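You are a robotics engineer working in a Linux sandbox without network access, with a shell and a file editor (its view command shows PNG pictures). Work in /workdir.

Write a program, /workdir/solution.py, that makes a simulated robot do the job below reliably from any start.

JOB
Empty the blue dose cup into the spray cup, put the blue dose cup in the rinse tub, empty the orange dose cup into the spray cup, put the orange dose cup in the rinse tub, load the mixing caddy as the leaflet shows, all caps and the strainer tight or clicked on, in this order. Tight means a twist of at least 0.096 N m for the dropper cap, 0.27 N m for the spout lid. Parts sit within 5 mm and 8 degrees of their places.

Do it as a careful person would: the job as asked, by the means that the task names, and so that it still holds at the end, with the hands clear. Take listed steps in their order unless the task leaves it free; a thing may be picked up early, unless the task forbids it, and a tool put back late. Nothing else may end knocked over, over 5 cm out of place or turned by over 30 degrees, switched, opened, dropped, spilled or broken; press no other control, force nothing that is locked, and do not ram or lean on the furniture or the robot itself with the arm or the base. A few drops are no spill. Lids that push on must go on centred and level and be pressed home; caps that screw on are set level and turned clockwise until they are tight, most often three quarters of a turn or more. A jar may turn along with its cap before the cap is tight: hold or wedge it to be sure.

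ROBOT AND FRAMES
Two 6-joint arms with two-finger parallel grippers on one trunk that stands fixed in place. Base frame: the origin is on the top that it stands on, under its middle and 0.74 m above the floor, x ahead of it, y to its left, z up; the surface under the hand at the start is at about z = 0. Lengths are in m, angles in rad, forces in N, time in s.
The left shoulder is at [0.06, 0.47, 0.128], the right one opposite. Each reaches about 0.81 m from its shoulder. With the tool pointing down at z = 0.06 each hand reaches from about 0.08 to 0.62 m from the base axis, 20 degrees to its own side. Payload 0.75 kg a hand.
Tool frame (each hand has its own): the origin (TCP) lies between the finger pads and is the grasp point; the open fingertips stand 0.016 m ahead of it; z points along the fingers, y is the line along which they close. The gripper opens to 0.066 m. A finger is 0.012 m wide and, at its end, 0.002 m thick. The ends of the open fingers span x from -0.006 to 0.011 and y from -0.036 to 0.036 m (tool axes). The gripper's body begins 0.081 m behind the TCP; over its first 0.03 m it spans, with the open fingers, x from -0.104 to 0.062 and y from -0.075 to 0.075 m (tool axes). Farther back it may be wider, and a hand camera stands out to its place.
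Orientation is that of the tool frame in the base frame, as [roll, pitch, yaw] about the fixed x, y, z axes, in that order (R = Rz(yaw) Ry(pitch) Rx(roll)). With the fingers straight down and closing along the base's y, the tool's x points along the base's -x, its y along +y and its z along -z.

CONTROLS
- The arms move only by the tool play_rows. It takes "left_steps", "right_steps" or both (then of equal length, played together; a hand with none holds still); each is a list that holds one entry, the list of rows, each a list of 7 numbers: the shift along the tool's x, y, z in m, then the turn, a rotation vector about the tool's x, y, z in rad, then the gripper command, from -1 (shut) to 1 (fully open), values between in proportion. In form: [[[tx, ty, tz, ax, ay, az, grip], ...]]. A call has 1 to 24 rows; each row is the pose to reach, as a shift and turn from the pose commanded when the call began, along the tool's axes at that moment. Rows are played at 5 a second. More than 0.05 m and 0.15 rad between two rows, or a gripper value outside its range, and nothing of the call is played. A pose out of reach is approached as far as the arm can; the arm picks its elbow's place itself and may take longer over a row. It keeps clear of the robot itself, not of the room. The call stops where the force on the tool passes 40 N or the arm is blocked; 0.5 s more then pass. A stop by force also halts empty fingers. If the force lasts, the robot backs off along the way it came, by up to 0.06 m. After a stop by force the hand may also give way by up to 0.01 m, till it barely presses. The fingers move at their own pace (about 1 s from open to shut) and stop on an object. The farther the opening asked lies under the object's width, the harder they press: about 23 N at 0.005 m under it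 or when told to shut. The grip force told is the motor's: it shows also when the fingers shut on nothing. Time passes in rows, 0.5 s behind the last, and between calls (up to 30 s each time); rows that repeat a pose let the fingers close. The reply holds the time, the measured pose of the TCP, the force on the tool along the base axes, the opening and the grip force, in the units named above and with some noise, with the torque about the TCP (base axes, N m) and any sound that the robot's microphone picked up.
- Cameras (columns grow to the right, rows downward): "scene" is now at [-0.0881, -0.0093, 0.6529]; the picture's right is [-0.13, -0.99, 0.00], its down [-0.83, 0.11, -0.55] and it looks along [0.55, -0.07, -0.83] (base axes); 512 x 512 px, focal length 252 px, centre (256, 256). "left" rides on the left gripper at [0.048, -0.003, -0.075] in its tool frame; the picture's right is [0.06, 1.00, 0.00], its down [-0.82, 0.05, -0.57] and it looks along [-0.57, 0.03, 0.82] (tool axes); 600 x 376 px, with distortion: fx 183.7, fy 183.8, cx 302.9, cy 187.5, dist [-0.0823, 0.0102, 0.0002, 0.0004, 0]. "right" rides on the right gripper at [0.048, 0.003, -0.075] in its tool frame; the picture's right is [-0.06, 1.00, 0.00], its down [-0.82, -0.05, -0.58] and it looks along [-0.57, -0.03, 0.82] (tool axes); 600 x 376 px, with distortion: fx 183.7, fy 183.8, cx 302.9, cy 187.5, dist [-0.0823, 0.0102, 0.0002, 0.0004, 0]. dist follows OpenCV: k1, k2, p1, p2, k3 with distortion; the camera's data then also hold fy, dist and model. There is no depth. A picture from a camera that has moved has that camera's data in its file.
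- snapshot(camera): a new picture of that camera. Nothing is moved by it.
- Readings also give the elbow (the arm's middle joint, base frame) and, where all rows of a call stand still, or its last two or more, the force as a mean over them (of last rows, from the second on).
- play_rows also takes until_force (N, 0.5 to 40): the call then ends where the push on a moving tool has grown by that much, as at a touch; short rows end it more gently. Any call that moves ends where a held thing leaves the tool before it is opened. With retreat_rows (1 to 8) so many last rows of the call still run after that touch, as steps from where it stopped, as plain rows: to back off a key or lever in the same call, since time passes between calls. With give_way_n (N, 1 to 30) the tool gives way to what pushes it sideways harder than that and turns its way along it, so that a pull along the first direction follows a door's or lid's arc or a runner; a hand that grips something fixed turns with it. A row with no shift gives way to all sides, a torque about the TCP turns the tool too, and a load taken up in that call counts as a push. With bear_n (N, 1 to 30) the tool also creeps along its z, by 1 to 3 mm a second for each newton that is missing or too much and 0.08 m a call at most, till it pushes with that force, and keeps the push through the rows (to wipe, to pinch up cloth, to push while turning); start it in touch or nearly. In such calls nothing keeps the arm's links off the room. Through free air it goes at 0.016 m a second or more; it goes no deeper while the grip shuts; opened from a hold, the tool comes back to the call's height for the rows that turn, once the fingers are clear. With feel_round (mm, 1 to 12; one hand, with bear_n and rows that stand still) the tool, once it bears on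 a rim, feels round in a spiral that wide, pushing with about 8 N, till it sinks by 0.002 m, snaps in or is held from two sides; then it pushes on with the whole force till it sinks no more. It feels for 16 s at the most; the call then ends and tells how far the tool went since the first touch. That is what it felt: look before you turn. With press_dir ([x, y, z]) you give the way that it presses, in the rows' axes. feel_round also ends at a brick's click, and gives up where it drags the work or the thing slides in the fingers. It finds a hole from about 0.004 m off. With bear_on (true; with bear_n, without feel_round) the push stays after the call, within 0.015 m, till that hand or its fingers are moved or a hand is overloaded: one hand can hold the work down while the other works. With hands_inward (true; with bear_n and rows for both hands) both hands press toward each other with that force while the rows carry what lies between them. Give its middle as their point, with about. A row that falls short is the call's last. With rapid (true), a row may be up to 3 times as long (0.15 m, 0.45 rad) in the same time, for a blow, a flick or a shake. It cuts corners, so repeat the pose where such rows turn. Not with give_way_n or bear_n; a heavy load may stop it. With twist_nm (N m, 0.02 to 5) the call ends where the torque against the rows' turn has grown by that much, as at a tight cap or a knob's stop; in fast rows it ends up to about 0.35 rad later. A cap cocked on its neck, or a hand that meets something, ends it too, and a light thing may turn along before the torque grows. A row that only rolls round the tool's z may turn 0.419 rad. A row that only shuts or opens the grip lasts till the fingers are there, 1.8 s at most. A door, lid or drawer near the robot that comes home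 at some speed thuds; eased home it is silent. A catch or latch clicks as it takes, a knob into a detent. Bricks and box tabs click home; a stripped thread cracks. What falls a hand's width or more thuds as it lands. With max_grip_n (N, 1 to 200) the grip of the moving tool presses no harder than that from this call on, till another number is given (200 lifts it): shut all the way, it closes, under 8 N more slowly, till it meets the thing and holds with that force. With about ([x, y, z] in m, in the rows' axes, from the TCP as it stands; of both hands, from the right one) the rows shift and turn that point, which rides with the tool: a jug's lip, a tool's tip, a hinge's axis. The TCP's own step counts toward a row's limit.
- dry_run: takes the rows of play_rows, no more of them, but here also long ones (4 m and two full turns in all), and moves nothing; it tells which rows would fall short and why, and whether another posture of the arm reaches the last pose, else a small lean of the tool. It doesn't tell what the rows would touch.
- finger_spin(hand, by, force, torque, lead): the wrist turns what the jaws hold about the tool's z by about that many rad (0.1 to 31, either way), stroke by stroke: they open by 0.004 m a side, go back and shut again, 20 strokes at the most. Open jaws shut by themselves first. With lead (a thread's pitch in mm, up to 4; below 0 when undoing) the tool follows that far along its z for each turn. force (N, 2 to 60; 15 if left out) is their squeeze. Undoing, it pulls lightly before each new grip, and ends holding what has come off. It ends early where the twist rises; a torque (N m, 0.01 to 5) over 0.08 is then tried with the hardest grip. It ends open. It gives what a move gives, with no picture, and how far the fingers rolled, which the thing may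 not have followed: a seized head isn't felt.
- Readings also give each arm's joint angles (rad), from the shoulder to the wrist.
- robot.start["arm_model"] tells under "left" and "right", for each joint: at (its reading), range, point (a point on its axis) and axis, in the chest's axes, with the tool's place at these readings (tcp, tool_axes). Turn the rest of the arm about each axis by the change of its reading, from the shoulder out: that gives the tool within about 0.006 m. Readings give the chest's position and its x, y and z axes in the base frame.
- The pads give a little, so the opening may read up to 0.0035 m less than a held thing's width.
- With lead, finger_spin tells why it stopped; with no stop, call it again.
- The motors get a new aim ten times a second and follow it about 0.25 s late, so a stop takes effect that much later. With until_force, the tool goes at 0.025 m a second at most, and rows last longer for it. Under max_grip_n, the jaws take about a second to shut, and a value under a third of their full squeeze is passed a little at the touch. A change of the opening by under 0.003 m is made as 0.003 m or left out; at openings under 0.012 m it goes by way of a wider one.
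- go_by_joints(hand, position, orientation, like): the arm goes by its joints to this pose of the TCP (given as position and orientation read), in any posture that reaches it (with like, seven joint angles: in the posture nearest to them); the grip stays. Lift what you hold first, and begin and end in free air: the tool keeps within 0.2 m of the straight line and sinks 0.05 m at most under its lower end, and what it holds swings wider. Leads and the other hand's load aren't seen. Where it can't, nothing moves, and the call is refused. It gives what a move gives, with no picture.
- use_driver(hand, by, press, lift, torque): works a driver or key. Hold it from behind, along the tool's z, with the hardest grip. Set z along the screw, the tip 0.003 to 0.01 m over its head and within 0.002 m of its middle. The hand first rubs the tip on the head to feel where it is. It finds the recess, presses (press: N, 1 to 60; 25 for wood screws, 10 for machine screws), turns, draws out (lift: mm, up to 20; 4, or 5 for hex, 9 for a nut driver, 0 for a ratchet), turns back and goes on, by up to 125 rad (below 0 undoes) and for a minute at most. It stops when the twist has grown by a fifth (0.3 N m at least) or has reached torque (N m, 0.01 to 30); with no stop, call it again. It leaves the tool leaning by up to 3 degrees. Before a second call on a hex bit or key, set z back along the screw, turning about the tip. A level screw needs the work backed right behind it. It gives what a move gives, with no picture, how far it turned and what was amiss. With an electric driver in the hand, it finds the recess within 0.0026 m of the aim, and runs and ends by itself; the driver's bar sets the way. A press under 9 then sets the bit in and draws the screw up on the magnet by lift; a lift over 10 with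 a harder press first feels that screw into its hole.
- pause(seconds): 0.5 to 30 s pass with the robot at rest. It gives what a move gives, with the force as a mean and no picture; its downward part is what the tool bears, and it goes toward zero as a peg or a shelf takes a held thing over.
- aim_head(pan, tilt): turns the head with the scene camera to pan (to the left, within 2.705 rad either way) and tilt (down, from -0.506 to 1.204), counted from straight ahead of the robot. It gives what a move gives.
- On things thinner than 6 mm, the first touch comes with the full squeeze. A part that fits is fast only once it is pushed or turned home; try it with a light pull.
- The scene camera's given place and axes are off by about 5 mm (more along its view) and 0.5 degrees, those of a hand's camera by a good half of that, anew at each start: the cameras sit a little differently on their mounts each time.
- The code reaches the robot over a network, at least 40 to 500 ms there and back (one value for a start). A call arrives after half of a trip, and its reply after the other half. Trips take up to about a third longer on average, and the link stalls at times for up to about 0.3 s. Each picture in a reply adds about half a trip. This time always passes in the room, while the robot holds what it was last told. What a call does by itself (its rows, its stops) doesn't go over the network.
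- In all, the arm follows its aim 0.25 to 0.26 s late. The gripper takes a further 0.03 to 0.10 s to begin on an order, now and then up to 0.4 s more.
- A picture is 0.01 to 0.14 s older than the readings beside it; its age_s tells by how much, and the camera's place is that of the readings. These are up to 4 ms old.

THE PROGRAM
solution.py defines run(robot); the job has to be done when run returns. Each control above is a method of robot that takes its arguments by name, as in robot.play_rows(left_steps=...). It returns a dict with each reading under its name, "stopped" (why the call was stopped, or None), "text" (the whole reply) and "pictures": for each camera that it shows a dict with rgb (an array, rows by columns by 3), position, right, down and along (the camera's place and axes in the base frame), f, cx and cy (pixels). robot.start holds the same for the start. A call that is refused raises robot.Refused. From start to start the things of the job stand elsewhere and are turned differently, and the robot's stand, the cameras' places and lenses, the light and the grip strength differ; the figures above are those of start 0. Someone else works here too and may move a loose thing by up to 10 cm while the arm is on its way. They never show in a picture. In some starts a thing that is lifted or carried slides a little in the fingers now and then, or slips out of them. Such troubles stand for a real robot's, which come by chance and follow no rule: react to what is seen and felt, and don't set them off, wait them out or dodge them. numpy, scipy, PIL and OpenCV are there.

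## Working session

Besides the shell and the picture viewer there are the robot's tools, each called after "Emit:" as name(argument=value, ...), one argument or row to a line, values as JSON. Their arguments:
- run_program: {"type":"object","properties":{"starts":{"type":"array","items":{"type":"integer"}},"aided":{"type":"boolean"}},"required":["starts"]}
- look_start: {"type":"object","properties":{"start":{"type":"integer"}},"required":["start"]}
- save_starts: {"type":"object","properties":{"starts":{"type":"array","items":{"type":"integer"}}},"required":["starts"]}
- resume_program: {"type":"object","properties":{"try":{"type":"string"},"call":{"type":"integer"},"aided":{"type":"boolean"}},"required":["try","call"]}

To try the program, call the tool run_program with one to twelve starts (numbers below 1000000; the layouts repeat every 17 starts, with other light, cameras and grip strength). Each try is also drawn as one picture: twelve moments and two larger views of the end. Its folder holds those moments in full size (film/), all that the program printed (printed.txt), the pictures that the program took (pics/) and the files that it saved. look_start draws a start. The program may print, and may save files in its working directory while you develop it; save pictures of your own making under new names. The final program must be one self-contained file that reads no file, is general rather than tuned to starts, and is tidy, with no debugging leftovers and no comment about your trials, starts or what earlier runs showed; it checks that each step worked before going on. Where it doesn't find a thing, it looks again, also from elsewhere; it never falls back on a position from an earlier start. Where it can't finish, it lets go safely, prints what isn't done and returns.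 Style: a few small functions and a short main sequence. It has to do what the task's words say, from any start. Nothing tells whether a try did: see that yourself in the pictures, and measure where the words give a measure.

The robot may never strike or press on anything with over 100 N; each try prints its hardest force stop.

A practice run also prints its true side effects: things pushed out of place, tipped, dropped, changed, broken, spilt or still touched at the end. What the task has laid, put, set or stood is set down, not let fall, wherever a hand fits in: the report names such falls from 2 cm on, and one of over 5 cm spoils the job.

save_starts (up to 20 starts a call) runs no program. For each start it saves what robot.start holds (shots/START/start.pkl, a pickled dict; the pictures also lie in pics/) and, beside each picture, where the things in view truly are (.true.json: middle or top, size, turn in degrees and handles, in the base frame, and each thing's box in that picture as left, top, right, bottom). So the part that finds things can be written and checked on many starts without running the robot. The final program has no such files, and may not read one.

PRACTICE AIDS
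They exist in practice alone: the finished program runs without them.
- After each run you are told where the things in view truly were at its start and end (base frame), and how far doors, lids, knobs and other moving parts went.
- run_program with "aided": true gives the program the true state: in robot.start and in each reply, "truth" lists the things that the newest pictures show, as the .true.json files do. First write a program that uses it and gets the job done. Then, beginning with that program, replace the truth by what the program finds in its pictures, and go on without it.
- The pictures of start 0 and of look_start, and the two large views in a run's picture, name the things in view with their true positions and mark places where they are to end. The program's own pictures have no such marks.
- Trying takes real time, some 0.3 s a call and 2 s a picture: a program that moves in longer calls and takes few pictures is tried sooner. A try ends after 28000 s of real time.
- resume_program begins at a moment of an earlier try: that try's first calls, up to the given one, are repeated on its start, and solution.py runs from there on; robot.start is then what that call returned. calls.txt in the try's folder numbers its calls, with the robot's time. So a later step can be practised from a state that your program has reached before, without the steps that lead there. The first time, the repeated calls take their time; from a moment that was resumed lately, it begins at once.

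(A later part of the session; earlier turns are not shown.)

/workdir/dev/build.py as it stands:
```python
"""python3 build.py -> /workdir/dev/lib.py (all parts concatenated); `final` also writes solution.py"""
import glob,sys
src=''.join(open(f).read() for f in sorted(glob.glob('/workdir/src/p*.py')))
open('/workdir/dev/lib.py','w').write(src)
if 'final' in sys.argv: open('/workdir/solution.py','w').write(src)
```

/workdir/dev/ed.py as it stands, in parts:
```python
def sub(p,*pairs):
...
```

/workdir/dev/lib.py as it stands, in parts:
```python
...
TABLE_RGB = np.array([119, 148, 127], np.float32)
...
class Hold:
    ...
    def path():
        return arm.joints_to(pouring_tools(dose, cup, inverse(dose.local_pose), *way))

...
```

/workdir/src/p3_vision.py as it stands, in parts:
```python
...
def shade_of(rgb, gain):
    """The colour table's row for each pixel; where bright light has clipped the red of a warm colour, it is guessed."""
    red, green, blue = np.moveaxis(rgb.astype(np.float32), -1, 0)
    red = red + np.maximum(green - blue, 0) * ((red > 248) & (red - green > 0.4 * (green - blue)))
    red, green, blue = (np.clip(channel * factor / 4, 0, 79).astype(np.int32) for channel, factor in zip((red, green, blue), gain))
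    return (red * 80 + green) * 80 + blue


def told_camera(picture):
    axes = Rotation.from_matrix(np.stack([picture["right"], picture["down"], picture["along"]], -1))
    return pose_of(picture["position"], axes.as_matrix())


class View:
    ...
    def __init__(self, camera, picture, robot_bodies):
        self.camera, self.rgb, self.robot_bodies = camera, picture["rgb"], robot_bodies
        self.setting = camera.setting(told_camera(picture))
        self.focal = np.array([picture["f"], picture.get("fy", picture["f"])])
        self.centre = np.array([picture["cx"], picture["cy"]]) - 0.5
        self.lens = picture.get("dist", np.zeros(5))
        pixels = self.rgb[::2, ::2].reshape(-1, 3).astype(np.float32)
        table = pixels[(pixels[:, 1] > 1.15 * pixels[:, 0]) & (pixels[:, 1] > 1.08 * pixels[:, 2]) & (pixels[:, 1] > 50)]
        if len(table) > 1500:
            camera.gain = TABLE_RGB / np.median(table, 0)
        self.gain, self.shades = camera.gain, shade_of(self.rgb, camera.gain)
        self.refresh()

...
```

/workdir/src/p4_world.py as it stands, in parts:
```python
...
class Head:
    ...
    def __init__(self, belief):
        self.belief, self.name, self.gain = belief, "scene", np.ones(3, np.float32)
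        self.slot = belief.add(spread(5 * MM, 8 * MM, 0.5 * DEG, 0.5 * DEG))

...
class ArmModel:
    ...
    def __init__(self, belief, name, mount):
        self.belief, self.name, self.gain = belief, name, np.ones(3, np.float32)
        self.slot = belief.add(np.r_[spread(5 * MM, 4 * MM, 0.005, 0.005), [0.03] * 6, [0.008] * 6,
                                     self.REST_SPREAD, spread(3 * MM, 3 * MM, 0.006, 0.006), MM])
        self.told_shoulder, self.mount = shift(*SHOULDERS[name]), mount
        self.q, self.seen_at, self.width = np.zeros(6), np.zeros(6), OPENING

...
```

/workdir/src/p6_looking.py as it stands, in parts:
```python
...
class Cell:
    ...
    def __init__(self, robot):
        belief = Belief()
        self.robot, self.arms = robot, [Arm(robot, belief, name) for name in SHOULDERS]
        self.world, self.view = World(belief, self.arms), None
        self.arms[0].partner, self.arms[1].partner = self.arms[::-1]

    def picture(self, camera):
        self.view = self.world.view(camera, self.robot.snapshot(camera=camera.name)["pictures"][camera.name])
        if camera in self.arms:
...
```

```bash
cd /workdir/dev; cat full.py; cat lg.sh su.sh; cat dv.py | head -50
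```

```text
# dev: the whole job with tracing and a checkpoint before each step
from tr import *
CFG=json.load(open('/workdir/dev/cfg.json'))
_rec=World.reconsider
def reconsider(self,thing,views,place,reach,*a):
    p=thing.pose; _rec(self,thing,views,place,reach,*a); g=gap(p,thing.pose)
    if np.abs(g).max()>1e-9: note('reconsidered',thing.name,(p[:3,3]).round(3),round(tilt_of(p)/DEG),'->',thing.pose[:3,3].round(3),round(tilt_of(thing.pose)/DEG))
    if reach>.1 or CFG.get('keep_views'): os.makedirs('views',exist_ok=True); c=G['cell']; R=c.robot; c.robot=None; [setattr(a,'robot',None) for a in c.arms]; pickle.dump((c,thing,views),open(f'views/{R.n}_{thing.name}.pkl','wb')); c.robot=R; [setattr(a,'robot',R) for a in c.arms]
World.reconsider=reconsider
_pt=lib.plan_twist
def plan_twist(*a):
    r=_pt(*a); note('plan_twist',short(r)); return r
lib.plan_twist=plan_twist
_lr=lib.look_round
def look_round(cell,*a):
    G['views']=_lr(cell,*a); return G['views']
lib.look_round=look_round
_in=lib.inspect
def inspect(cell,thing):
    r=_in(cell,thing); v=G['views']
    if v: note('INSPECTED',thing.name,'%.2f'%r,'agree %.2f rate %.2f'%(cell.world.agreement(thing,v),cell.world.rate(thing,thing.pose[None],v)[0]),'base' if thing.base else '',(truth_gap(thing) or [''])[0])
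    return r
lib.inspect=inspect
_holds=Seat.holds
def holds(self,thing):
    r=_holds(self,thing); m=self.miss(thing)
    if norm(m)<.03 and not thing.holder: note('HOLDS',thing.name,bool(r),(m*1000).round(1),'lean %.1f'%(tilt_of(inverse(self.pose)@thing.pose)/DEG),(truth_gap(thing) or [''])[0])
    return r
Seat.holds=holds
for n in ('roll_away',): wrap(lib,n)
START=int(os.getcwd().split('start')[-1]) if 'start' in os.getcwd() else 0
def gaps(cell):
    note('GAPS',' '.join(f'{abbr(t.name)}:{truth_gap(t)[0]},{truth_gap(t)[2]}/{truth_gap(t)[3]}' for t in cell.world.known(PARTS) if truth_gap(t)))
@guarded
def run(robot):
    cell=begin(robot,CFG.get('ck')); R=G['R']
    if not CFG.get('ck'): cell.steps=list(steps_of_job(cell.world)); cell.number=0
    only=CFG.get('steps',{}); only=only.get(str(START%17),only.get('*'))
    try:
        if not CFG.get('ck'): lib.survey(cell); note('FOUND',' '.join(f'{abbr(t.name)}:{t.middle.round(3)},{tilt_of(t.pose)/DEG:.0f}' if t.known else abbr(t.name)+':MISSING' for t in cell.world.things.values())); gaps(cell)
        while cell.steps and cell.number<CFG.get('until',99):
            if only is not None and cell.number not in only: cell.steps.pop(0); cell.number+=1; continue
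            checkpoint(cell,str(cell.number)); note('STEP',cell.number,cell.steps[0][0],'real',round(time.time()-T0))
            attempt(cell,*cell.steps[0][1:]); cell.steps.pop(0); cell.number+=1
        print('DONE',cell.number); note('DONE')
    except (Trouble,robot.Refused) as trouble:
        note('GIVING UP',trouble); print('GIVING UP at',cell.number,trouble)
        with suppress(robot.Refused): lib.recover(cell,False)
    cell.rest(); checkpoint(cell,'end')
#!/bin/bash
# lg.sh RUN_startS from to [exclude regex]
awk -v a=$2 -v b=$3 '{n=substr($0,2,4)+0} /^\[/{if(n>=a&&n<=b)print}' /workdir/runs/$1/out.txt | grep -vE "would fall short|every row is in reach|CHECK|TEXT stopped|${4:-settle|fingers}" | sed -E 's/; the commanded.*//; s/dtool \[[^]]*\]//; s/  +/ /g; s/stopped in row/row/' | cut -c1-${W:-190}
#!/bin/bash
# su.sh RUN [starts]: summary of troubles
r=$1; shift
for d in $(if [ $# -gt 0 ]; then for s in "$@"; do echo /workdir/runs/${r}_start$s; done; else ls -d /workdir/runs/${r}_start*; fi); do echo "== $(basename $d) $(grep -c . $d/out.txt)"; grep -E "STEP|TROUBLE|GIVING|STOPPED|Traceback|Error|DONE" $d/out.txt | grep -v "torque grew" | sed -E 's/; the commanded pose.*//; s/ real [0-9]+//; s/  +/ /g' | awk '/STEP/{s=$0; next} {if(s){print s; s=""} k=$0; sub(/^\[[ 0-9]*\]/,"",k); if(k==p){n++}else{if(n)print "   x" n+1; n=0; print "   " $0}; p=k} END{if(n)print "   x" n+1}' | cut -c1-150; done
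# dev helpers on top of lib
import pickle,json,time,sys
sys.path.insert(0,'/workdir/dev')
import lib
from lib import *
np.set_printoptions(precision=4,suppress=True,linewidth=200)
def tile(ims,n,path):
    h,w=max(i.shape[0] for i in ims),max(i.shape[1] for i in ims); W=np.zeros((h*((len(ims)+n-1)//n),w*n,3),np.uint8)
    for j,im in enumerate(ims): W[j//n*h:j//n*h+im.shape[0],j%n*w:j%n*w+im.shape[1]]=im
    cv2.imwrite(path,W[...,::-1])
def readq(arm,r):
    arm.q=JOINT_SIGNS[arm.name]*np.array(r[arm.name+'_joint angles'])[[0,1,3,4,5,6]]; arm.width=r[arm.name+'_width']
def new_world():
    b=Belief(); arms=[ArmModel(b,n) for n in('left','right')]; arms[0].partner,arms[1].partner=arms[::-1]; return World(b,arms)
def overlay(w,view,s=1,robot=False,crop=None):
    A=np.array([[s,0,(s-1)/2],[0,s,(s-1)/2]],float); size=(int(view.rgb.shape[1]*s),int(view.rgb.shape[0]*s))
    if crop is not None:
        c=view.project(crop[0])[0]; s=crop[2]/(2*crop[1]*view.focal[0]/norm(crop[0]-view.eye)); A=np.array([[s,0,crop[2]/2-s*c[0]],[0,s,crop[2]/2-s*c[1]]]); size=(crop[2],crop[2])
    im=cv2.warpAffine(view.rgb,A,size,flags=cv2.INTER_CUBIC)
    def dots(P,c):
        uv,ok=view.project(P)
        for u in (uv[ok]@A[:,:2].T+A[:,2]).round().astype(int):
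            if 0<=u[0]<size[0] and 0<=u[1]<size[1]: im[u[1]:u[1]+1+(s>2.5),u[0]:u[0]+1+(s>2.5)]=c
    for t in w.known(): dots(t.placed(w.visible_outline(view,t)),(255,0,255))
    if robot:
        for sh,p in view.robot_bodies+FIXTURES: dots(carry(p,sh.skin),(255,255,0))
    return im
def truth_name(t):
    n=t['name'].replace(' dropper','').replace('paint strainer','strainer').replace('mixing ','').replace(' inside','')
    if n=='dropper cap': n={29:'orange cap',27:'blue cap',25:'black cap'}[round(t['size'][0]*1000)]
    return n
def truths(s):
    T={}
    for c in('scene','left','right'):
        for t in json.load(open(f'/workdir/shots/{s%17}/pics/000_{c}.true.json'))['things']: T.setdefault(truth_name(t),t)
    return T
if not hasattr(lib,'look_over'): lib.look_over=None
```

```bash
cd /workdir/dev; export OMP_NUM_THREADS=1; cat > x10.py <<'E'
from dv import *
import glob,os
seen={}
for d in sorted(glob.glob('/workdir/runs/0*_start*')):
    s=int(d.split('start')[-1])
    for c in ('scene','left','right'):
        f=f'{d}/pics/000_{c}.png'
        if os.path.exists(f): seen[s,c]=f
rows=[]
for (s,c),f in seen.items():
    p=cv2.imread(f)[::2,::2,::-1].reshape(-1,3).astype(np.float32); r,g,b=p.T
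    old=(g>1.15*r)&(g>1.08*b)&(g>50)
    new=(g*g>1.25*r*b)&(g>1.02*r)&(g>0.93*b)&(g>50)
    m=np.median(p[new],0); mo=np.median(p[old],0) if old.sum() else m*0
    rows.append((s,c,old.sum(),new.sum(),*m,m[1]/m[0],m[1]/m[2],m[1]**2/m[0]/m[2],np.abs(mo/m-1).max()))
A=np.array([r[2:] for r in rows],float); print(len(rows))
for i,n in enumerate('old new r g b g/r g/b gg/rb diff'.split()): print(n,np.percentile(A[:,i],[0,1,5,50,95,99,100]).round(3))
for r in sorted(rows,key=lambda r:r[2]/r[3])[:14]: print(r[:4],np.round(r[4:],2))
E
python3 x10.py
```

```text
279
old [    0.     830.6   4421.9  13647.   16876.5  18389.96 19020.  ]
new [  111.    9781.46 10790.8  14397.   17455.7  18932.08 19622.  ]
r [ 76.    84.    98.   122.   151.2  163.22 199.  ]
g [102.   111.56 125.8  154.   188.1  207.32 237.  ]
b [ 81.    95.   103.9  131.   161.1  177.98 195.  ]
g/r [1.149 1.16  1.186 1.262 1.357 1.405 1.427]
g/b [0.936 1.061 1.077 1.183 1.279 1.309 1.333]
gg/rb [1.256 1.388 1.422 1.494 1.594 1.658 1.694]
diff [0.    0.    0.    0.007 0.039 0.261 1.   ]
(100, 'scene', np.int64(0), np.int64(111)) [ 76.   102.   109.     1.34   0.94   1.26   1.  ]
(105, 'left', np.int64(104), np.int64(11652)) [122.   170.   162.     1.39   1.05   1.46   0.25]
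(105, 'right', np.int64(659), np.int64(13990)) [127.   169.   160.     1.33   1.06   1.41   0.31]
(63, 'scene', np.int64(879), np.int64(15281)) [115.   154.   145.     1.34   1.06   1.42   0.46]
(105, 'scene', np.int64(930), np.int64(15751)) [131.   166.   156.     1.27   1.06   1.35   0.24]
(58, 'left', np.int64(1526), np.int64(13252)) [111.   144.   135.     1.3    1.07   1.38   0.16]
(62, 'left', np.int64(1716), np.int64(13626)) [122.   171.   160.     1.4    1.07   1.5    0.16]
(98, 'scene', np.int64(1618), np.int64(12372)) [103.   147.   138.     1.43   1.07   1.52   0.09]
(67, 'scene', np.int64(2036), np.int64(15473)) [112.   150.   141.     1.34   1.06   1.42   0.14]
(25, 'left', np.int64(1681), np.int64(11315)) [126.   171.   160.     1.36   1.07   1.45   0.07]
(67, 'left', np.int64(2360), np.int64(12779)) [105.   141.   132.     1.34   1.07   1.43   0.11]
(4, 'right', np.int64(3065), np.int64(15610)) [109.   151.   141.     1.39   1.07   1.48   0.06]
(69, 'left', np.int64(2864), np.int64(11312)) [129.   183.   171.     1.42   1.07   1.52   0.15]
(34, 'left', np.int64(4043), np.int64(12633)) [129.   174.   162.     1.35   1.07   1.45   0.04]
```

```bash
cd /workdir/dev; python3 -c "
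import cv2,numpy as np
ims=[cv2.imread(f'/workdir/runs/048_start{s}/pics/000_{c}.png') for s,c in ((100,'scene'),(105,'scene'),(100,'left'))]
ims[2]=cv2.copyMakeBorder(ims[2],0,136,0,0,0)
cv2.imwrite('/tmp/a.png',np.hstack(ims))
p=ims[0][...,::-1]
for xy in ((60,300),(450,200),(256,380),(100,180),(400,350)): print(xy,np.median(p[xy[1]-4:xy[1]+4,xy[0]-4:xy[0]+4].reshape(-1,3),0))
"
```

```text
(60, 300) [52. 56. 74.]
(450, 200) [169. 177. 221.]
(256, 380) [ 77.  86. 127.]
(100, 180) [164. 170. 212.]
(400, 350) [32. 35. 47.]
```

View /tmp/a.png

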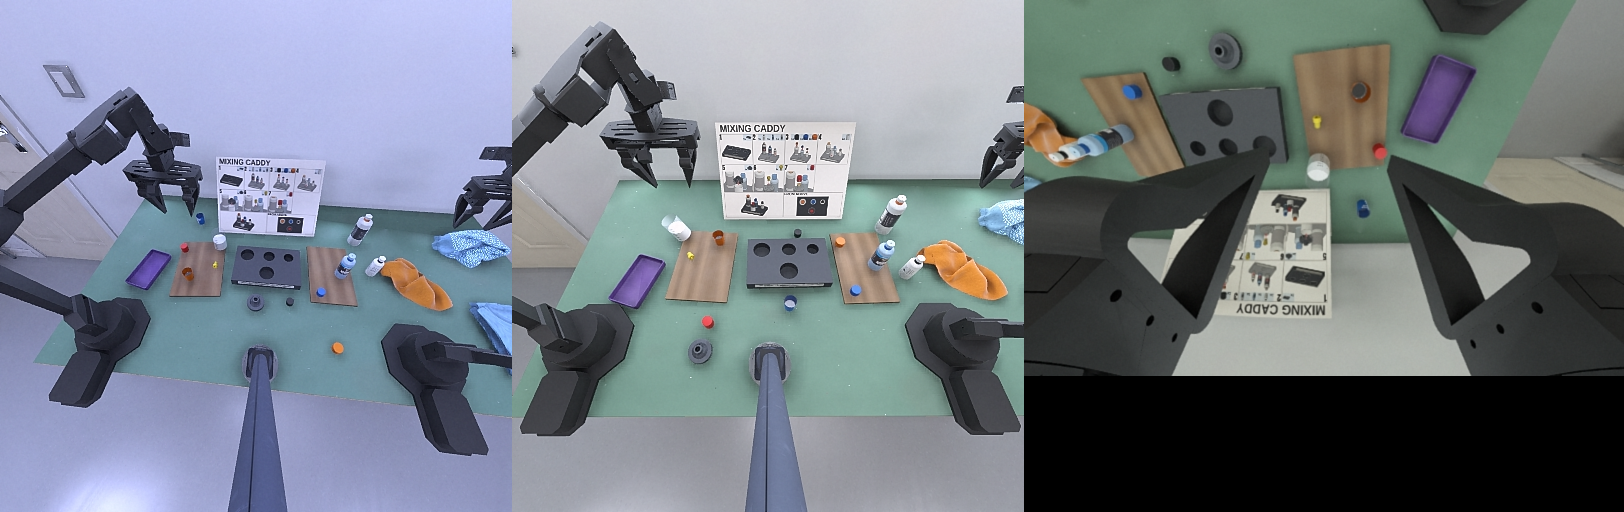

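```bash
cd /workdir/dev; export OMP_NUM_THREADS=1; cat > x10.py <<'E'
from dv import *
import glob,os
seen={}
for d in sorted(glob.glob('/workdir/runs/0*_start*')):
    s=int(d.split('start')[-1])
    for c in ('scene','left','right'):
        f=f'{d}/pics/000_{c}.png'
        if os.path.exists(f): seen[s,c]=f
rows=[]
for (s,c),f in seen.items():
    p=cv2.imread(f)[::2,::2,::-1].reshape(-1,3).astype(np.float32)
    g0=np.median((p[:,1:2]+1)/(p+1),0)
    r,g,b=(p*g0).T
    new=(g>1.15*r)&(g>1.08*b)&(g>50)
    m=np.median(p[new],0); g1=TABLE_RGB/m
    r,g,b=(p*g1).T
    new2=(g>1.15*r)&(g>1.08*b)&(g>50)
    m2=np.median(p[new2],0)
    rows.append((s,c,new.sum(),new2.sum(),*(g1/g1[1]/g0)[::2],*(g1/g1[1])[::2],np.abs(m2/m-1).max()))
for c in ('scene','left','right'):
  A=np.array([r[2:] for r in rows if r[1]==c],float); print(c,len(A))
  for i,n in enumerate('n1 n2 dr db gr gb diff'.split()): print('  ',n,np.percentile(A[:,i],[0,1,5,50,95,99,100]).round(3))
E
python3 x10.py; cat > x11.py <<'E'
from dv import *
import glob,os
for run in ('048_start100','048_start105','048_start101'):
  for c in ('scene','left','right'):
    fs=sorted(glob.glob(f'/workdir/runs/{run}/pics/*_{c}.png'),key=lambda f:int(os.path.basename(f).split('_')[0])); G=[]
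    for i,f in enumerate(fs):
        p=cv2.imread(f)[::2,::2,::-1].reshape(-1,3).astype(np.float32)
        if i==0: g0=np.median((p[:,1:2]+1)/(p+1),0)
        r,g,b=(p*g0).T; new=(g>1.15*r)&(g>1.08*b)&(g>50)
        if new.sum()>1500: g0=TABLE_RGB/np.median(p[new],0)
        G.append([new.sum(),g0[1],g0[0]/g0[1],g0[2]/g0[1]])
    print(run,c,len(G),np.percentile(G,[0,50,100],axis=0).T.round(2).tolist())
E
python3 x11.py
```

```text
scene 93
   n1 [ 9735.    9828.84 10634.6  14138.   17975.6  18307.92 18376.  ]
   n2 [ 9676.   10243.64 10635.6  14324.   18234.2  18775.72 18807.  ]
   dr [0.981 0.984 0.988 1.009 1.031 1.036 1.04 ]
   db [0.94  0.941 0.944 0.966 0.99  0.994 0.995]
   gr [0.925 0.931 0.951 1.018 1.083 1.115 1.155]
   gb [0.781 0.901 0.926 1.019 1.101 1.122 1.128]
   diff [0.    0.    0.    0.    0.009 0.01  0.011]
left 93
   n1 [ 5109.    5929.64  8378.2  11376.   13745.2  14154.12 14397.  ]
   n2 [ 6211.    9032.64  9646.   12177.   14263.4  14681.64 14689.  ]
   dr [0.978 0.983 0.987 1.003 1.022 1.027 1.028]
   db [0.934 0.937 0.94  0.956 0.976 0.981 0.982]
   gr [0.924 0.931 0.955 1.02  1.092 1.136 1.16 ]
   gb [0.9   0.914 0.92  1.013 1.097 1.122 1.124]
   diff [0.    0.    0.    0.    0.019 0.028 0.028]
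right 93
   n1 [ 6238.    8408.28 10325.2  13729.   15624.4  16074.72 16083.  ]
   n2 [12459.   12771.8  13040.   14660.   16205.   16357.52 16444.  ]
   dr [0.971 0.971 0.974 0.995 1.009 1.018 1.026]
   db [0.934 0.934 0.939 0.953 0.973 0.983 0.99 ]
   gr [0.936 0.954 0.968 1.012 1.104 1.127 1.14 ]
   gb [0.906 0.918 0.951 1.019 1.084 1.142 1.152]
   diff [0.    0.    0.    0.    0.015 0.018 0.036]
048_start100 scene 10 [[11321.0, 11417.0, 11588.0], [1.05, 1.05, 1.06], [1.07, 1.07, 1.07], [0.78, 0.79, 0.79]]
048_start100 left 155 [[674.0, 12754.0, 24155.0], [1.02, 1.21, 1.63], [0.99, 1.05, 1.06], [0.98, 1.01, 1.02]]
048_start100 right 178 [[611.0, 13677.0, 25173.0], [0.89, 1.05, 1.35], [0.98, 1.0, 1.01], [1.0, 1.02, 1.04]]
048_start105 scene 21 [[14510.0, 16044.0, 16263.0], [0.89, 0.92, 0.93], [1.02, 1.03, 1.03], [0.91, 0.91, 0.92]]
048_start105 left 167 [[332.0, 12310.0, 24841.0], [0.72, 0.89, 1.53], [1.05, 1.11, 1.15], [0.86, 0.9, 0.91]]
048_start105 right 263 [[4467.0, 10906.0, 19622.0], [0.69, 0.84, 1.03], [1.05, 1.07, 1.1], [0.89, 0.91, 0.92]]
048_start101 scene 2 [[17690.0, 18348.0, 19006.0], [0.93, 0.94, 0.95], [1.11, 1.11, 1.11], [0.96, 0.97, 0.97]]
048_start101 left 93 [[1441.0, 12392.0, 23388.0], [0.82, 1.01, 1.35], [0.98, 1.04, 1.06], [0.94, 0.98, 1.0]]
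048_start101 right 149 [[3747.0, 12256.0, 21669.0], [0.86, 1.01, 1.18], [1.03, 1.05, 1.07], [0.98, 1.0, 1.02]]
```

```bash
cd /workdir/dev; export OMP_NUM_THREADS=1; python3 - <<'E'
from ed import sub
sub('/workdir/src/p3_vision.py','''def told_camera(picture):''','''def white_balance(rgb, gain=None):
    """Factors that give the table in a picture TABLE_RGB; with none to go on from, most of the picture is taken to be grey."""
    pixels = rgb[::2, ::2].reshape(-1, 3) + np.float32(0.01)
    gain = np.median(pixels[:, 1:2] / pixels, 0) if gain is None else gain
    red, green, blue = (pixels * gain).T
    table = pixels[(green > 1.15 * red) & (green > 1.07 * blue) & (pixels[:, 1] > 50)]
    return TABLE_RGB / np.median(table, 0) if len(table) > 1500 else gain


def told_camera(picture):''','''        pixels = self.rgb[::2, ::2].reshape(-1, 3).astype(np.float32)
        table = pixels[(pixels[:, 1] > 1.15 * pixels[:, 0]) & (pixels[:, 1] > 1.08 * pixels[:, 2]) & (pixels[:, 1] > 50)]
        if len(table) > 1500:
            camera.gain = TABLE_RGB / np.median(table, 0)
        self.gain, self.shades = camera.gain, shade_of(self.rgb, camera.gain)
''','''        self.gain = camera.gain = white_balance(self.rgb, camera.gain)
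        self.shades = shade_of(self.rgb, self.gain)
''')
sub('/workdir/src/p4_world.py','belief, "scene", np.ones(3, np.float32)','belief, "scene", None','belief, name, np.ones(3, np.float32)','belief, name, None')
sub('/workdir/src/p6_looking.py','''        self.arms[0].partner, self.arms[1].partner = self.arms[::-1]
''','''        self.arms[0].partner, self.arms[1].partner = self.arms[::-1]
        for camera in *self.arms, self.world.head:
            camera.gain = white_balance(robot.start["pictures"][camera.name]["rgb"])
''')
E
cat ed.py; python3 build.py; cat tr.py | head -120; grep -n "SHOULDERS" ../src/p1_geometry.py
```

```text
def sub(p,*pairs):
    p='/workdir/src/'+p; s=open(p).read()
    for a,b in zip(pairs[::2],pairs[1::2]):
        if isinstance(a,tuple):
            i=s.index(a[0]); j=s.index(a[1],i) if a[1] else len(s); s=s[:i]+b+s[j:]
        else:
            assert s.count(a)==1,(p,a,s.count(a)); s=s.replace(a,b)
    open(p,'w').write(s)
# dev: tracing, checkpoints
from dv import *
import os,traceback,functools
T0=time.time()
LOG=open('out.txt','a',buffering=1) if os.path.basename(os.getcwd())!='dev' else sys.stdout
G={'R':None,'cell':None,'depth':0,'npic':0}
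def note(*a):
    R=G['R']; print(f"[{R.n if R else 0:4d}]"+'  '*G['depth'],*a,file=LOG)
class Rec:
    def __init__(s,robot,n=0):
        s.r=robot; s.n=n; s.log=[('start',{},robot.start)]; s.start=robot.start; s.Refused=robot.Refused; s.truth={}; s.last=robot.start
    def __getattr__(s,n):
        def f(**k):
            try: r=getattr(s.r,n)(**k)
            except s.Refused as e: note('REFUSED',n,k.get('hand'),str(e)[:150]); raise
            s.n+=1; s.last=r
            s.log.append((n,k,{a:b for a,b in r.items() if a!='pictures'}))
            if r.get('stopped'): note('STOPPED',r['stopped'])
            t=r.get('text','')
            for line in t.split('\n'):
                if not line.startswith(('clock','left_','right_','chest','head','taken','stops so far','right joints','left joints')) and line.strip(): note('TEXT',line[:200])
            for x in r.get('truth') or []:
                if isinstance(x,dict) and 'name' in x:
                    try: s.truth[truth_name(x)]=x
                    except Exception: pass
            return r
        return f
    def save(s): pickle.dump(s.log,open('log.pkl','wb'))
def short(x):
    if isinstance(x,(Thing,ArmModel,Head)): return x.name
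    if isinstance(x,Grip): return f'grip(w{x.width*1000:.0f},l{np.arctan2(-x.pose[0,2],-x.pose[2,2])/DEG:.0f})'
    if isinstance(x,Hold): return f'hold({x.arm.name},{short(x.grip)},{len(x.poses) if x.poses.ndim>2 else 1})'
    if isinstance(x,Seat): return f'seat({short(x.base)},{x.pose[:3,3].round(3)})'
    if isinstance(x,(float,np.floating)): return f'{x:.4g}'
    if isinstance(x,np.ndarray): return str(x.round(3)) if x.size<=6 else ('P'+str(x[:3,3].round(3)) if x.shape==(4,4) else '..')
    if isinstance(x,(Cell,World)): return ''
    if isinstance(x,(tuple,list)): return '('+','.join(short(y) for y in x[:6])+')'
    if isinstance(x,(str,int,bool,type(None))): return str(x)
    return type(x).__name__
def wrap(owner,name,result=False):
    f=getattr(owner,name)
    @functools.wraps(f)
    def g(*a,**k):
        note(name,*[short(x) for x in a],*[f'{p}={short(x)}' for p,x in k.items()]); G['depth']+=1
        try: r=f(*a,**k)
        except Trouble as e:
            if not getattr(e,'told',0): note('TROUBLE',e); e.told=1
            raise
        finally: G['depth']-=1
        if result: note(' ->',short(r))
        return r
    setattr(owner,name,g)
    if owner is lib: globals()[name]=g
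def abbr(n): w=n.split(); return w[0][:5] if len(w)==1 else w[0][:3]+'_'+w[1][:3]
_look=Cell.look
def look(self,camera,*focus,vague=False):
    w=self.world; before={t:t.local_pose for t in w.known()}; tool0=camera.tool if camera is not w.head else None
    sh=_look(self,camera,*focus,vague=vague); v=self.view; G['npic']+=1; n=G['R'].n
    mv={t:gap(p,t.local_pose) for t,p in before.items()}
    note('look',camera.name,'' if tool0 is None else 'dtool '+str((gap(tool0,camera.tool)[:3]*1000).round(1)),' '.join(f"{abbr(t.name)}:{100*x:.0f}"+(f"({norm(mv[t][:3])*1000:.1f},{norm(mv[t][3:])/DEG:.1f})" if norm(mv[t][:3])>.001 or norm(mv[t][3:])>DEG else '') for t,x in sh.items() if x<.5 and t.name!='leaflet' or t in focus or t.holder or norm(mv[t][:3])>.001 or norm(mv[t][3:])>DEG))
    if G.get('ov',True):
        os.makedirs('ov',exist_ok=True); cv2.imwrite(f'ov/{n:04d}_{camera.name}.jpg',overlay(w,v,1.5)[...,::-1],[1,85])
    return sh
Cell.look=look
_settle=Arm.settle
def settle(self,tool,*a,**k):
    n=G['R'].n; r=_settle(self,tool,*a,**k); g=gap(tool,self.tool); note('settle',self.name,'calls',G['R'].n-n,'err',(g[:3]*1000).round(1),(g[3:]*1000).round(0)); return r
Arm.settle=settle
_sf=Arm.set_fingers
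def sf(self,*a,**k):
    t=self.tool; r=_sf(self,*a,**k); note('fingers',self.name,short(a),'->',self.width,self.reply[self.name+'_finger_force'],'moved',(gap(t,self.tool)[:3]*1000).round(1)); return r
Arm.set_fingers=sf
def checkpoint(cell,tag):
    R=cell.robot; cell.robot=None
    for a in cell.arms: a.robot=None
    pickle.dump((cell,R.n),open(f'ck_{tag}.pkl','wb')); cell.robot=R
    for a in cell.arms: a.robot=R
    note('CHECKPOINT',tag,'call',R.n)
def begin(robot,ck=None):
    if ck:
        cell,n=pickle.load(open(ck if ck.startswith('/') else '/workdir/runs/'+ck,'rb')); R=Rec(robot,n); cell.robot=R
        for a in cell.arms:
            q=a.q; a.robot=R; a.learned=np.clip(a.learned,-.003,.003) if 'old' in G else a.learned
            if a.name+'_position' in robot.start: a.read(robot.start)
            if norm(q-a.q)>.03: print('RESUME MISMATCH',a.name,q-a.q); G['R']=R; a.guess_command()
        for a,b in (cell.arms,cell.arms[::-1]): a.partner=b
        G['R']=R
    else:
        R=G['R']=Rec(robot); cell=Cell(R)
    G['cell']=cell
    return cell
def guarded(f):
    def run(robot):
        t0=time.time()
        try: f(robot)
        except Exception: s=traceback.format_exc(); note(s); print(s[-600:])
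        finally:
            G['R'].save(); print('real',round(time.time()-t0),'cpu',round(time.process_time()),'calls',G['R'].n)
    return run
def truth_gap(thing):
    x=G['R'].truth.get(thing.name.replace('capped ',''))
    return x and (np.round(1000*(np.array(x.get('centre',x.get('top')))-thing.middle),1),'tilt',x.get('tilt'),round(tilt_of(thing.pose)/DEG,1))
for n in('pick','inspect','survey','set_down','let_go','stopover','find','tour','recover','park','pour','press','make_room'): wrap(lib,n,n in('inspect','stopover'))

_follow=Arm.follow
def follow(self,waypoints,*a,**k):
    q0=self.q; le=self.learned.copy(); r=_follow(self,waypoints,*a,**k)
    if r and k.get('free',True) and k.get('push') is None:
        held=[t.name for t in G['cell'].world.known() if t.holder is self] if G['cell'] else []
        pickle.dump((self.name,q0,np.array(waypoints),self.q,le,held),open('moves.pkl','ab'))
    return r
Arm.follow=follow
def tr(n): x=G['R'].truth.get(n); return x and (x['centre'],x['yaw'],x['tilt'],x.get('foot_top_z'))
for n in('screw_on','approach','lower'): wrap(lib,n,n=='lower')
_stroke=lib.stroke
def stroke(cell,cap,twist,count,*a):
    r=_stroke(cell,cap,twist,count,*a); jar=cap.base and cap.base.name
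    note('stroke',count,short(twist.grip),'resisted',r,'cap',(cap.middle*1000).round(1),'tilt',round(tilt_of(cap.pose)/DEG,1),tr(cap.name),jar and tr(jar)); return r
lib.stroke=stroke
_ho=lib.hollowness
117:SHOULDERS = {"left": (0.06, 0.47, 0.128), "right": (0.06, -0.47, 0.128)}Traceback (most recent call last):
  File "<stdin>", line 2, in <module>
  File "/workdir/dev/ed.py", line 2, in sub
    p='/workdir/src/'+p; s=open(p).read()
                           ~~~~^^^
FileNotFoundError: [Errno 2] No such file or directory: '/workdir/src//workdir/src/p3_vision.py'
```

```bash
cd /workdir/dev; bash su.sh 048 97 100 106; grep -n "STEP" ../runs/048_start106/out.txt | cut -c1-100
```

```text
== 048_start97 643
   [ 180] TROUBLE the reducer is nowhere to be seen
[ 727] STEP 11 screw the black cap on the paint
   [ 791] TROUBLE the right arm was stopped: out of reach
   x4
   [ 852] TROUBLE the left arm was stopped: out of reach
   [ 867] TROUBLE the right arm was stopped: out of reach
   [ 867] GIVING UP the right arm was stopped: out of reach
== 048_start100 906
[ 578] STEP 9 screw the blue cap on the gloss
   [ 608] TROUBLE the right arm cannot reach there
[ 953] STEP 13 put the spray cup in the caddy
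   [ 966] STOPPED stopped in row 6 (left hand): the held thing left the tool
   [ 966] TROUBLE the left arm was stopped: stopped in row 6 (left hand): the held thing left the tool
   [1117] TROUBLE the spray cup is nowhere to be seen
   [1158] TROUBLE no clear way for the left arm
   x4
   [1203] GIVING UP no clear way for the left arm
== 048_start106 844
[ 548] STEP 11 screw the black cap on the paint
   [ 604] TROUBLE there is no room for both hands at the paint
[1017] STEP 23 keep the orange dose cup in the rinse tub
   [1022] DONE
107:[ 101] STEP 0 empty the blue dose cup real 352
149:[ 157] STEP 1 put the blue dose cup in the rinse tub real 484
160:[ 167] STEP 2 empty the orange dose cup real 505
176:[ 194] STEP 3 put the orange dose cup in the rinse tub real 579
187:[ 204] STEP 4 put the reducer in the caddy real 595
208:[ 229] STEP 5 put the gloss in the caddy real 634
229:[ 260] STEP 6 put the paint in the caddy real 687
250:[ 288] STEP 7 screw the orange cap on the reducer real 732
336:[ 414] STEP 8 keep the reducer in the caddy real 926
346:[ 420] STEP 9 screw the blue cap on the gloss real 935
432:[ 543] STEP 10 keep the gloss in the caddy real 1132
442:[ 548] STEP 11 screw the black cap on the paint real 1145
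572:[ 714] STEP 12 keep the paint in the caddy real 1456
582:[ 719] STEP 13 put the spray cup in the caddy real 1465
603:[ 758] STEP 14 screw the spout lid on the spray cup real 1516
701:[ 879] STEP 15 keep the spray cup in the caddy real 1740
711:[ 884] STEP 16 click the strainer in real 1752
737:[ 929] STEP 17 click the dust cap on real 1817
783:[ 991] STEP 18 keep the reducer in the caddy real 1916
793:[ 997] STEP 19 keep the gloss in the caddy real 1926
803:[1002] STEP 20 keep the paint in the caddy real 1934
813:[1007] STEP 21 keep the spray cup in the caddy real 1943
823:[1012] STEP 22 keep the blue dose cup in the rinse tub real 1952
834:[1017] STEP 23 keep the orange dose cup in the rinse tub real 1961
```

```bash
cd /workdir/dev; export OMP_NUM_THREADS=1; python3 - <<'E'
from ed import sub
sub('p3_vision.py','''def told_camera(picture):''','''def white_balance(rgb, gain=None):
    """Factors that give the table in a picture TABLE_RGB; with none to go on from, most of the picture is taken to be grey."""
    pixels = rgb[::2, ::2].reshape(-1, 3) + np.float32(0.01)
    gain = np.median(pixels[:, 1:2] / pixels, 0) if gain is None else gain
    red, green, blue = (pixels * gain).T
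    table = pixels[(green > 1.15 * red) & (green > 1.07 * blue) & (pixels[:, 1] > 50)]
    return TABLE_RGB / np.median(table, 0) if len(table) > 1500 else gain


def told_camera(picture):''','''        pixels = self.rgb[::2, ::2].reshape(-1, 3).astype(np.float32)
        table = pixels[(pixels[:, 1] > 1.15 * pixels[:, 0]) & (pixels[:, 1] > 1.08 * pixels[:, 2]) & (pixels[:, 1] > 50)]
        if len(table) > 1500:
            camera.gain = TABLE_RGB / np.median(table, 0)
        self.gain, self.shades = camera.gain, shade_of(self.rgb, camera.gain)
''','''        self.gain = camera.gain = white_balance(self.rgb, camera.gain)
        self.shades = shade_of(self.rgb, self.gain)
''')
sub('p4_world.py','belief, "scene", np.ones(3, np.float32)','belief, "scene", None','belief, name, np.ones(3, np.float32)','belief, name, None')
sub('p6_looking.py','''        self.arms[0].partner, self.arms[1].partner = self.arms[::-1]
''','''        self.arms[0].partner, self.arms[1].partner = self.arms[::-1]
        for camera in *self.arms, self.world.head:
            camera.gain = white_balance(robot.start["pictures"][camera.name]["rgb"])
''')
E
python3 build.py; W=170 bash lg.sh 048_start106 548 640 "settle|fingers|INSPECTED|HOLDS"; echo; W=170 bash lg.sh 048_start100 578 625 "settle|fingers|INSPECTED|HOLDS"; echo;  W=170 bash lg.sh 048_start100 953 975
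```

```text
[ 548] STEP 11 screw the black cap on the paint real 1145
[ 548] make_room paint function
[ 548] plan_twist (1.247,hold(left,grip(w36,l-70),1),hold(right,grip(w25,l20),9))
[ 548] stopover black cap ..
[ 548] -> (seat(None,[ 0.18 -0.18 0.013]),..)
[ 548] pick black cap hold(right,grip(w19,l-180),1)
[ 548] approach black cap hold(right,grip(w19,l-180),1)
[ 550] look right bla_cap:87
[ 552] look right bla_cap:85
[ 561] look right bla_cap:85(0.9,1.1)
[ 561] stopover black cap ..
[ 561] -> (seat(None,[ 0.18 -0.18 0.013]),..)
[ 561] set_down black cap seat(None,[ 0.18 -0.18 0.013])
[ 565] look right rin_tub:0 ora_dos:0 bla_cap:87
[ 565] lower black cap seat(None,[ 0.18 -0.18 0.013])
[ 567] -> True
[ 567] let_go black cap
[ 571] look right rin_tub:43 blu_dos:7 ora_dos:6 bla_cap:100(2.3,0.8)
[ 572] pick black cap hold(right,grip(w25,l45),1)
[ 572] approach black cap hold(right,grip(w25,l45),1)
[ 574] look right bla_cap:86
[ 576] look right blu_dos:33 bla_cap:80
[ 584] look right bla_cap:81(2.8,8.6)
[ 584] set_down black cap seat(paint,[ 0.346 -0.188 0.095])
[ 587] look right bla_cap:87(2.4,9.2)
[ 592] look left cap_glo:46 bla_cap:93(1.4,1.0)
[ 592] lower black cap seat(paint,[ 0.346 -0.188 0.095])
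[ 597] -> True
[ 597] let_go black cap paint
[ 601] look right bla_cap:91
[ 604] screw_on paint black cap
[ 604] plan_twist (-inf,None,None)
[ 604] TROUBLE there is no room for both hands at the paint
[ 604] recover keep_load=1
[ 604] find paint
[ 604] inspect paint
[ 606] look right 
[ 608] look right 
[ 608] -> 1.319
[ 609] screw_on paint black cap
[ 609] plan_twist (1.01,hold(left,grip(w36,l-70),1),hold(right,grip(w25,l20),8))
[ 609] approach paint hold(left,grip(w36,l-70),1)
[ 612] look left paint:78
[ 616] look left paint:75
[ 620] approach black cap hold(right,grip(w25,l20),1)
[ 622] look right bla_cap:100
[ 624] look right bla_cap:91
[ 628] look right bla_cap:79
[ 634] look right bla_cap:86
[ 634] stroke 7 grip(w25,l20) resisted False cap [ 347. -188. 105.7] tilt 0.7 ([0.345, -0.184, 0.106], 44.0, 0, [0.097, 0.116]) ([0.345, -0.184, 0.06], -145.0, 0, [0.011,
[ 636] look right bla_cap:84

[ 578] STEP 9 screw the blue cap on the gloss real 1297
[ 578] make_room gloss function
[ 578] plan_twist (1.456,hold(left,grip(w42,l-70),1),hold(right,grip(w27,l20),5))
[ 578] pick blue cap hold(right,grip(w27,l-12),1)
[ 578] approach blue cap hold(right,grip(w27,l-12),1)
[ 580] look right blu_cap:93
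[ 582] look right blu_cap:96
[ 589] look right blu_cap:89
[ 589] set_down blue cap seat(gloss,[ 0.38 -0. 0.116])
[ 592] look right gloss:82 blu_cap:88
[ 602] look left bot_boa:48 blu_cap:96(1.6,10.5)
[ 602] lower blue cap seat(gloss,[ 0.379 -0. 0.116])
[ 608] TROUBLE the right arm cannot reach there
[ 608] recover keep_load=1
[ 611] find gloss
[ 611] inspect gloss
[ 614] look left blu_cap:85(2.3,11.9)
[ 616] look left blu_cap:67
[ 616] -> 1.176
[ 618] set_down blue cap seat(gloss,[ 0.379 -0. 0.116])
[ 620] look right gloss:75 blu_cap:83(1.2,2.6)

[ 953] HOLDS capped paint True [0.6 0.7 0.1] lean 1.3 [-6.2 -3.8 -0.9]
[ 953] HOLDS capped paint True [0.6 0.7 0.1] lean 1.3 [-6.2 -3.8 -0.9]
[ 953] STEP 13 put the spray cup in the caddy real 1903
[ 953] pick spray cup hold(left,grip(w52,l-0),1)
[ 953] approach spray cup hold(left,grip(w52,l-0),1)
[ 955] look left spr_cup:97
[ 959] look left spr_cup:91
[ 965] look left spr_cup:88
[ 965] set_down spray cup seat(caddy,[0.304 0.005 0.007])
[ 966] STOPPED row 6 (left hand): the held thing left the tool
[ 966] TROUBLE the left arm was stopped: row 6 (left hand): the held thing left the tool
[ 966] recover keep_load=1
[ 968] find caddy
[ 968] inspect caddy
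[ 970] look left bot_boa:38 spr_cup:8
[ 972] look left spr_cup:18
[ 972] -> 0.9798
[ 972] INSPECTED caddy 0.98 agree 0.98 rate 0.54 [-5.9 -4.8 0.6]
[ 972] find spray cup
[ 974] inspect spray cup
```

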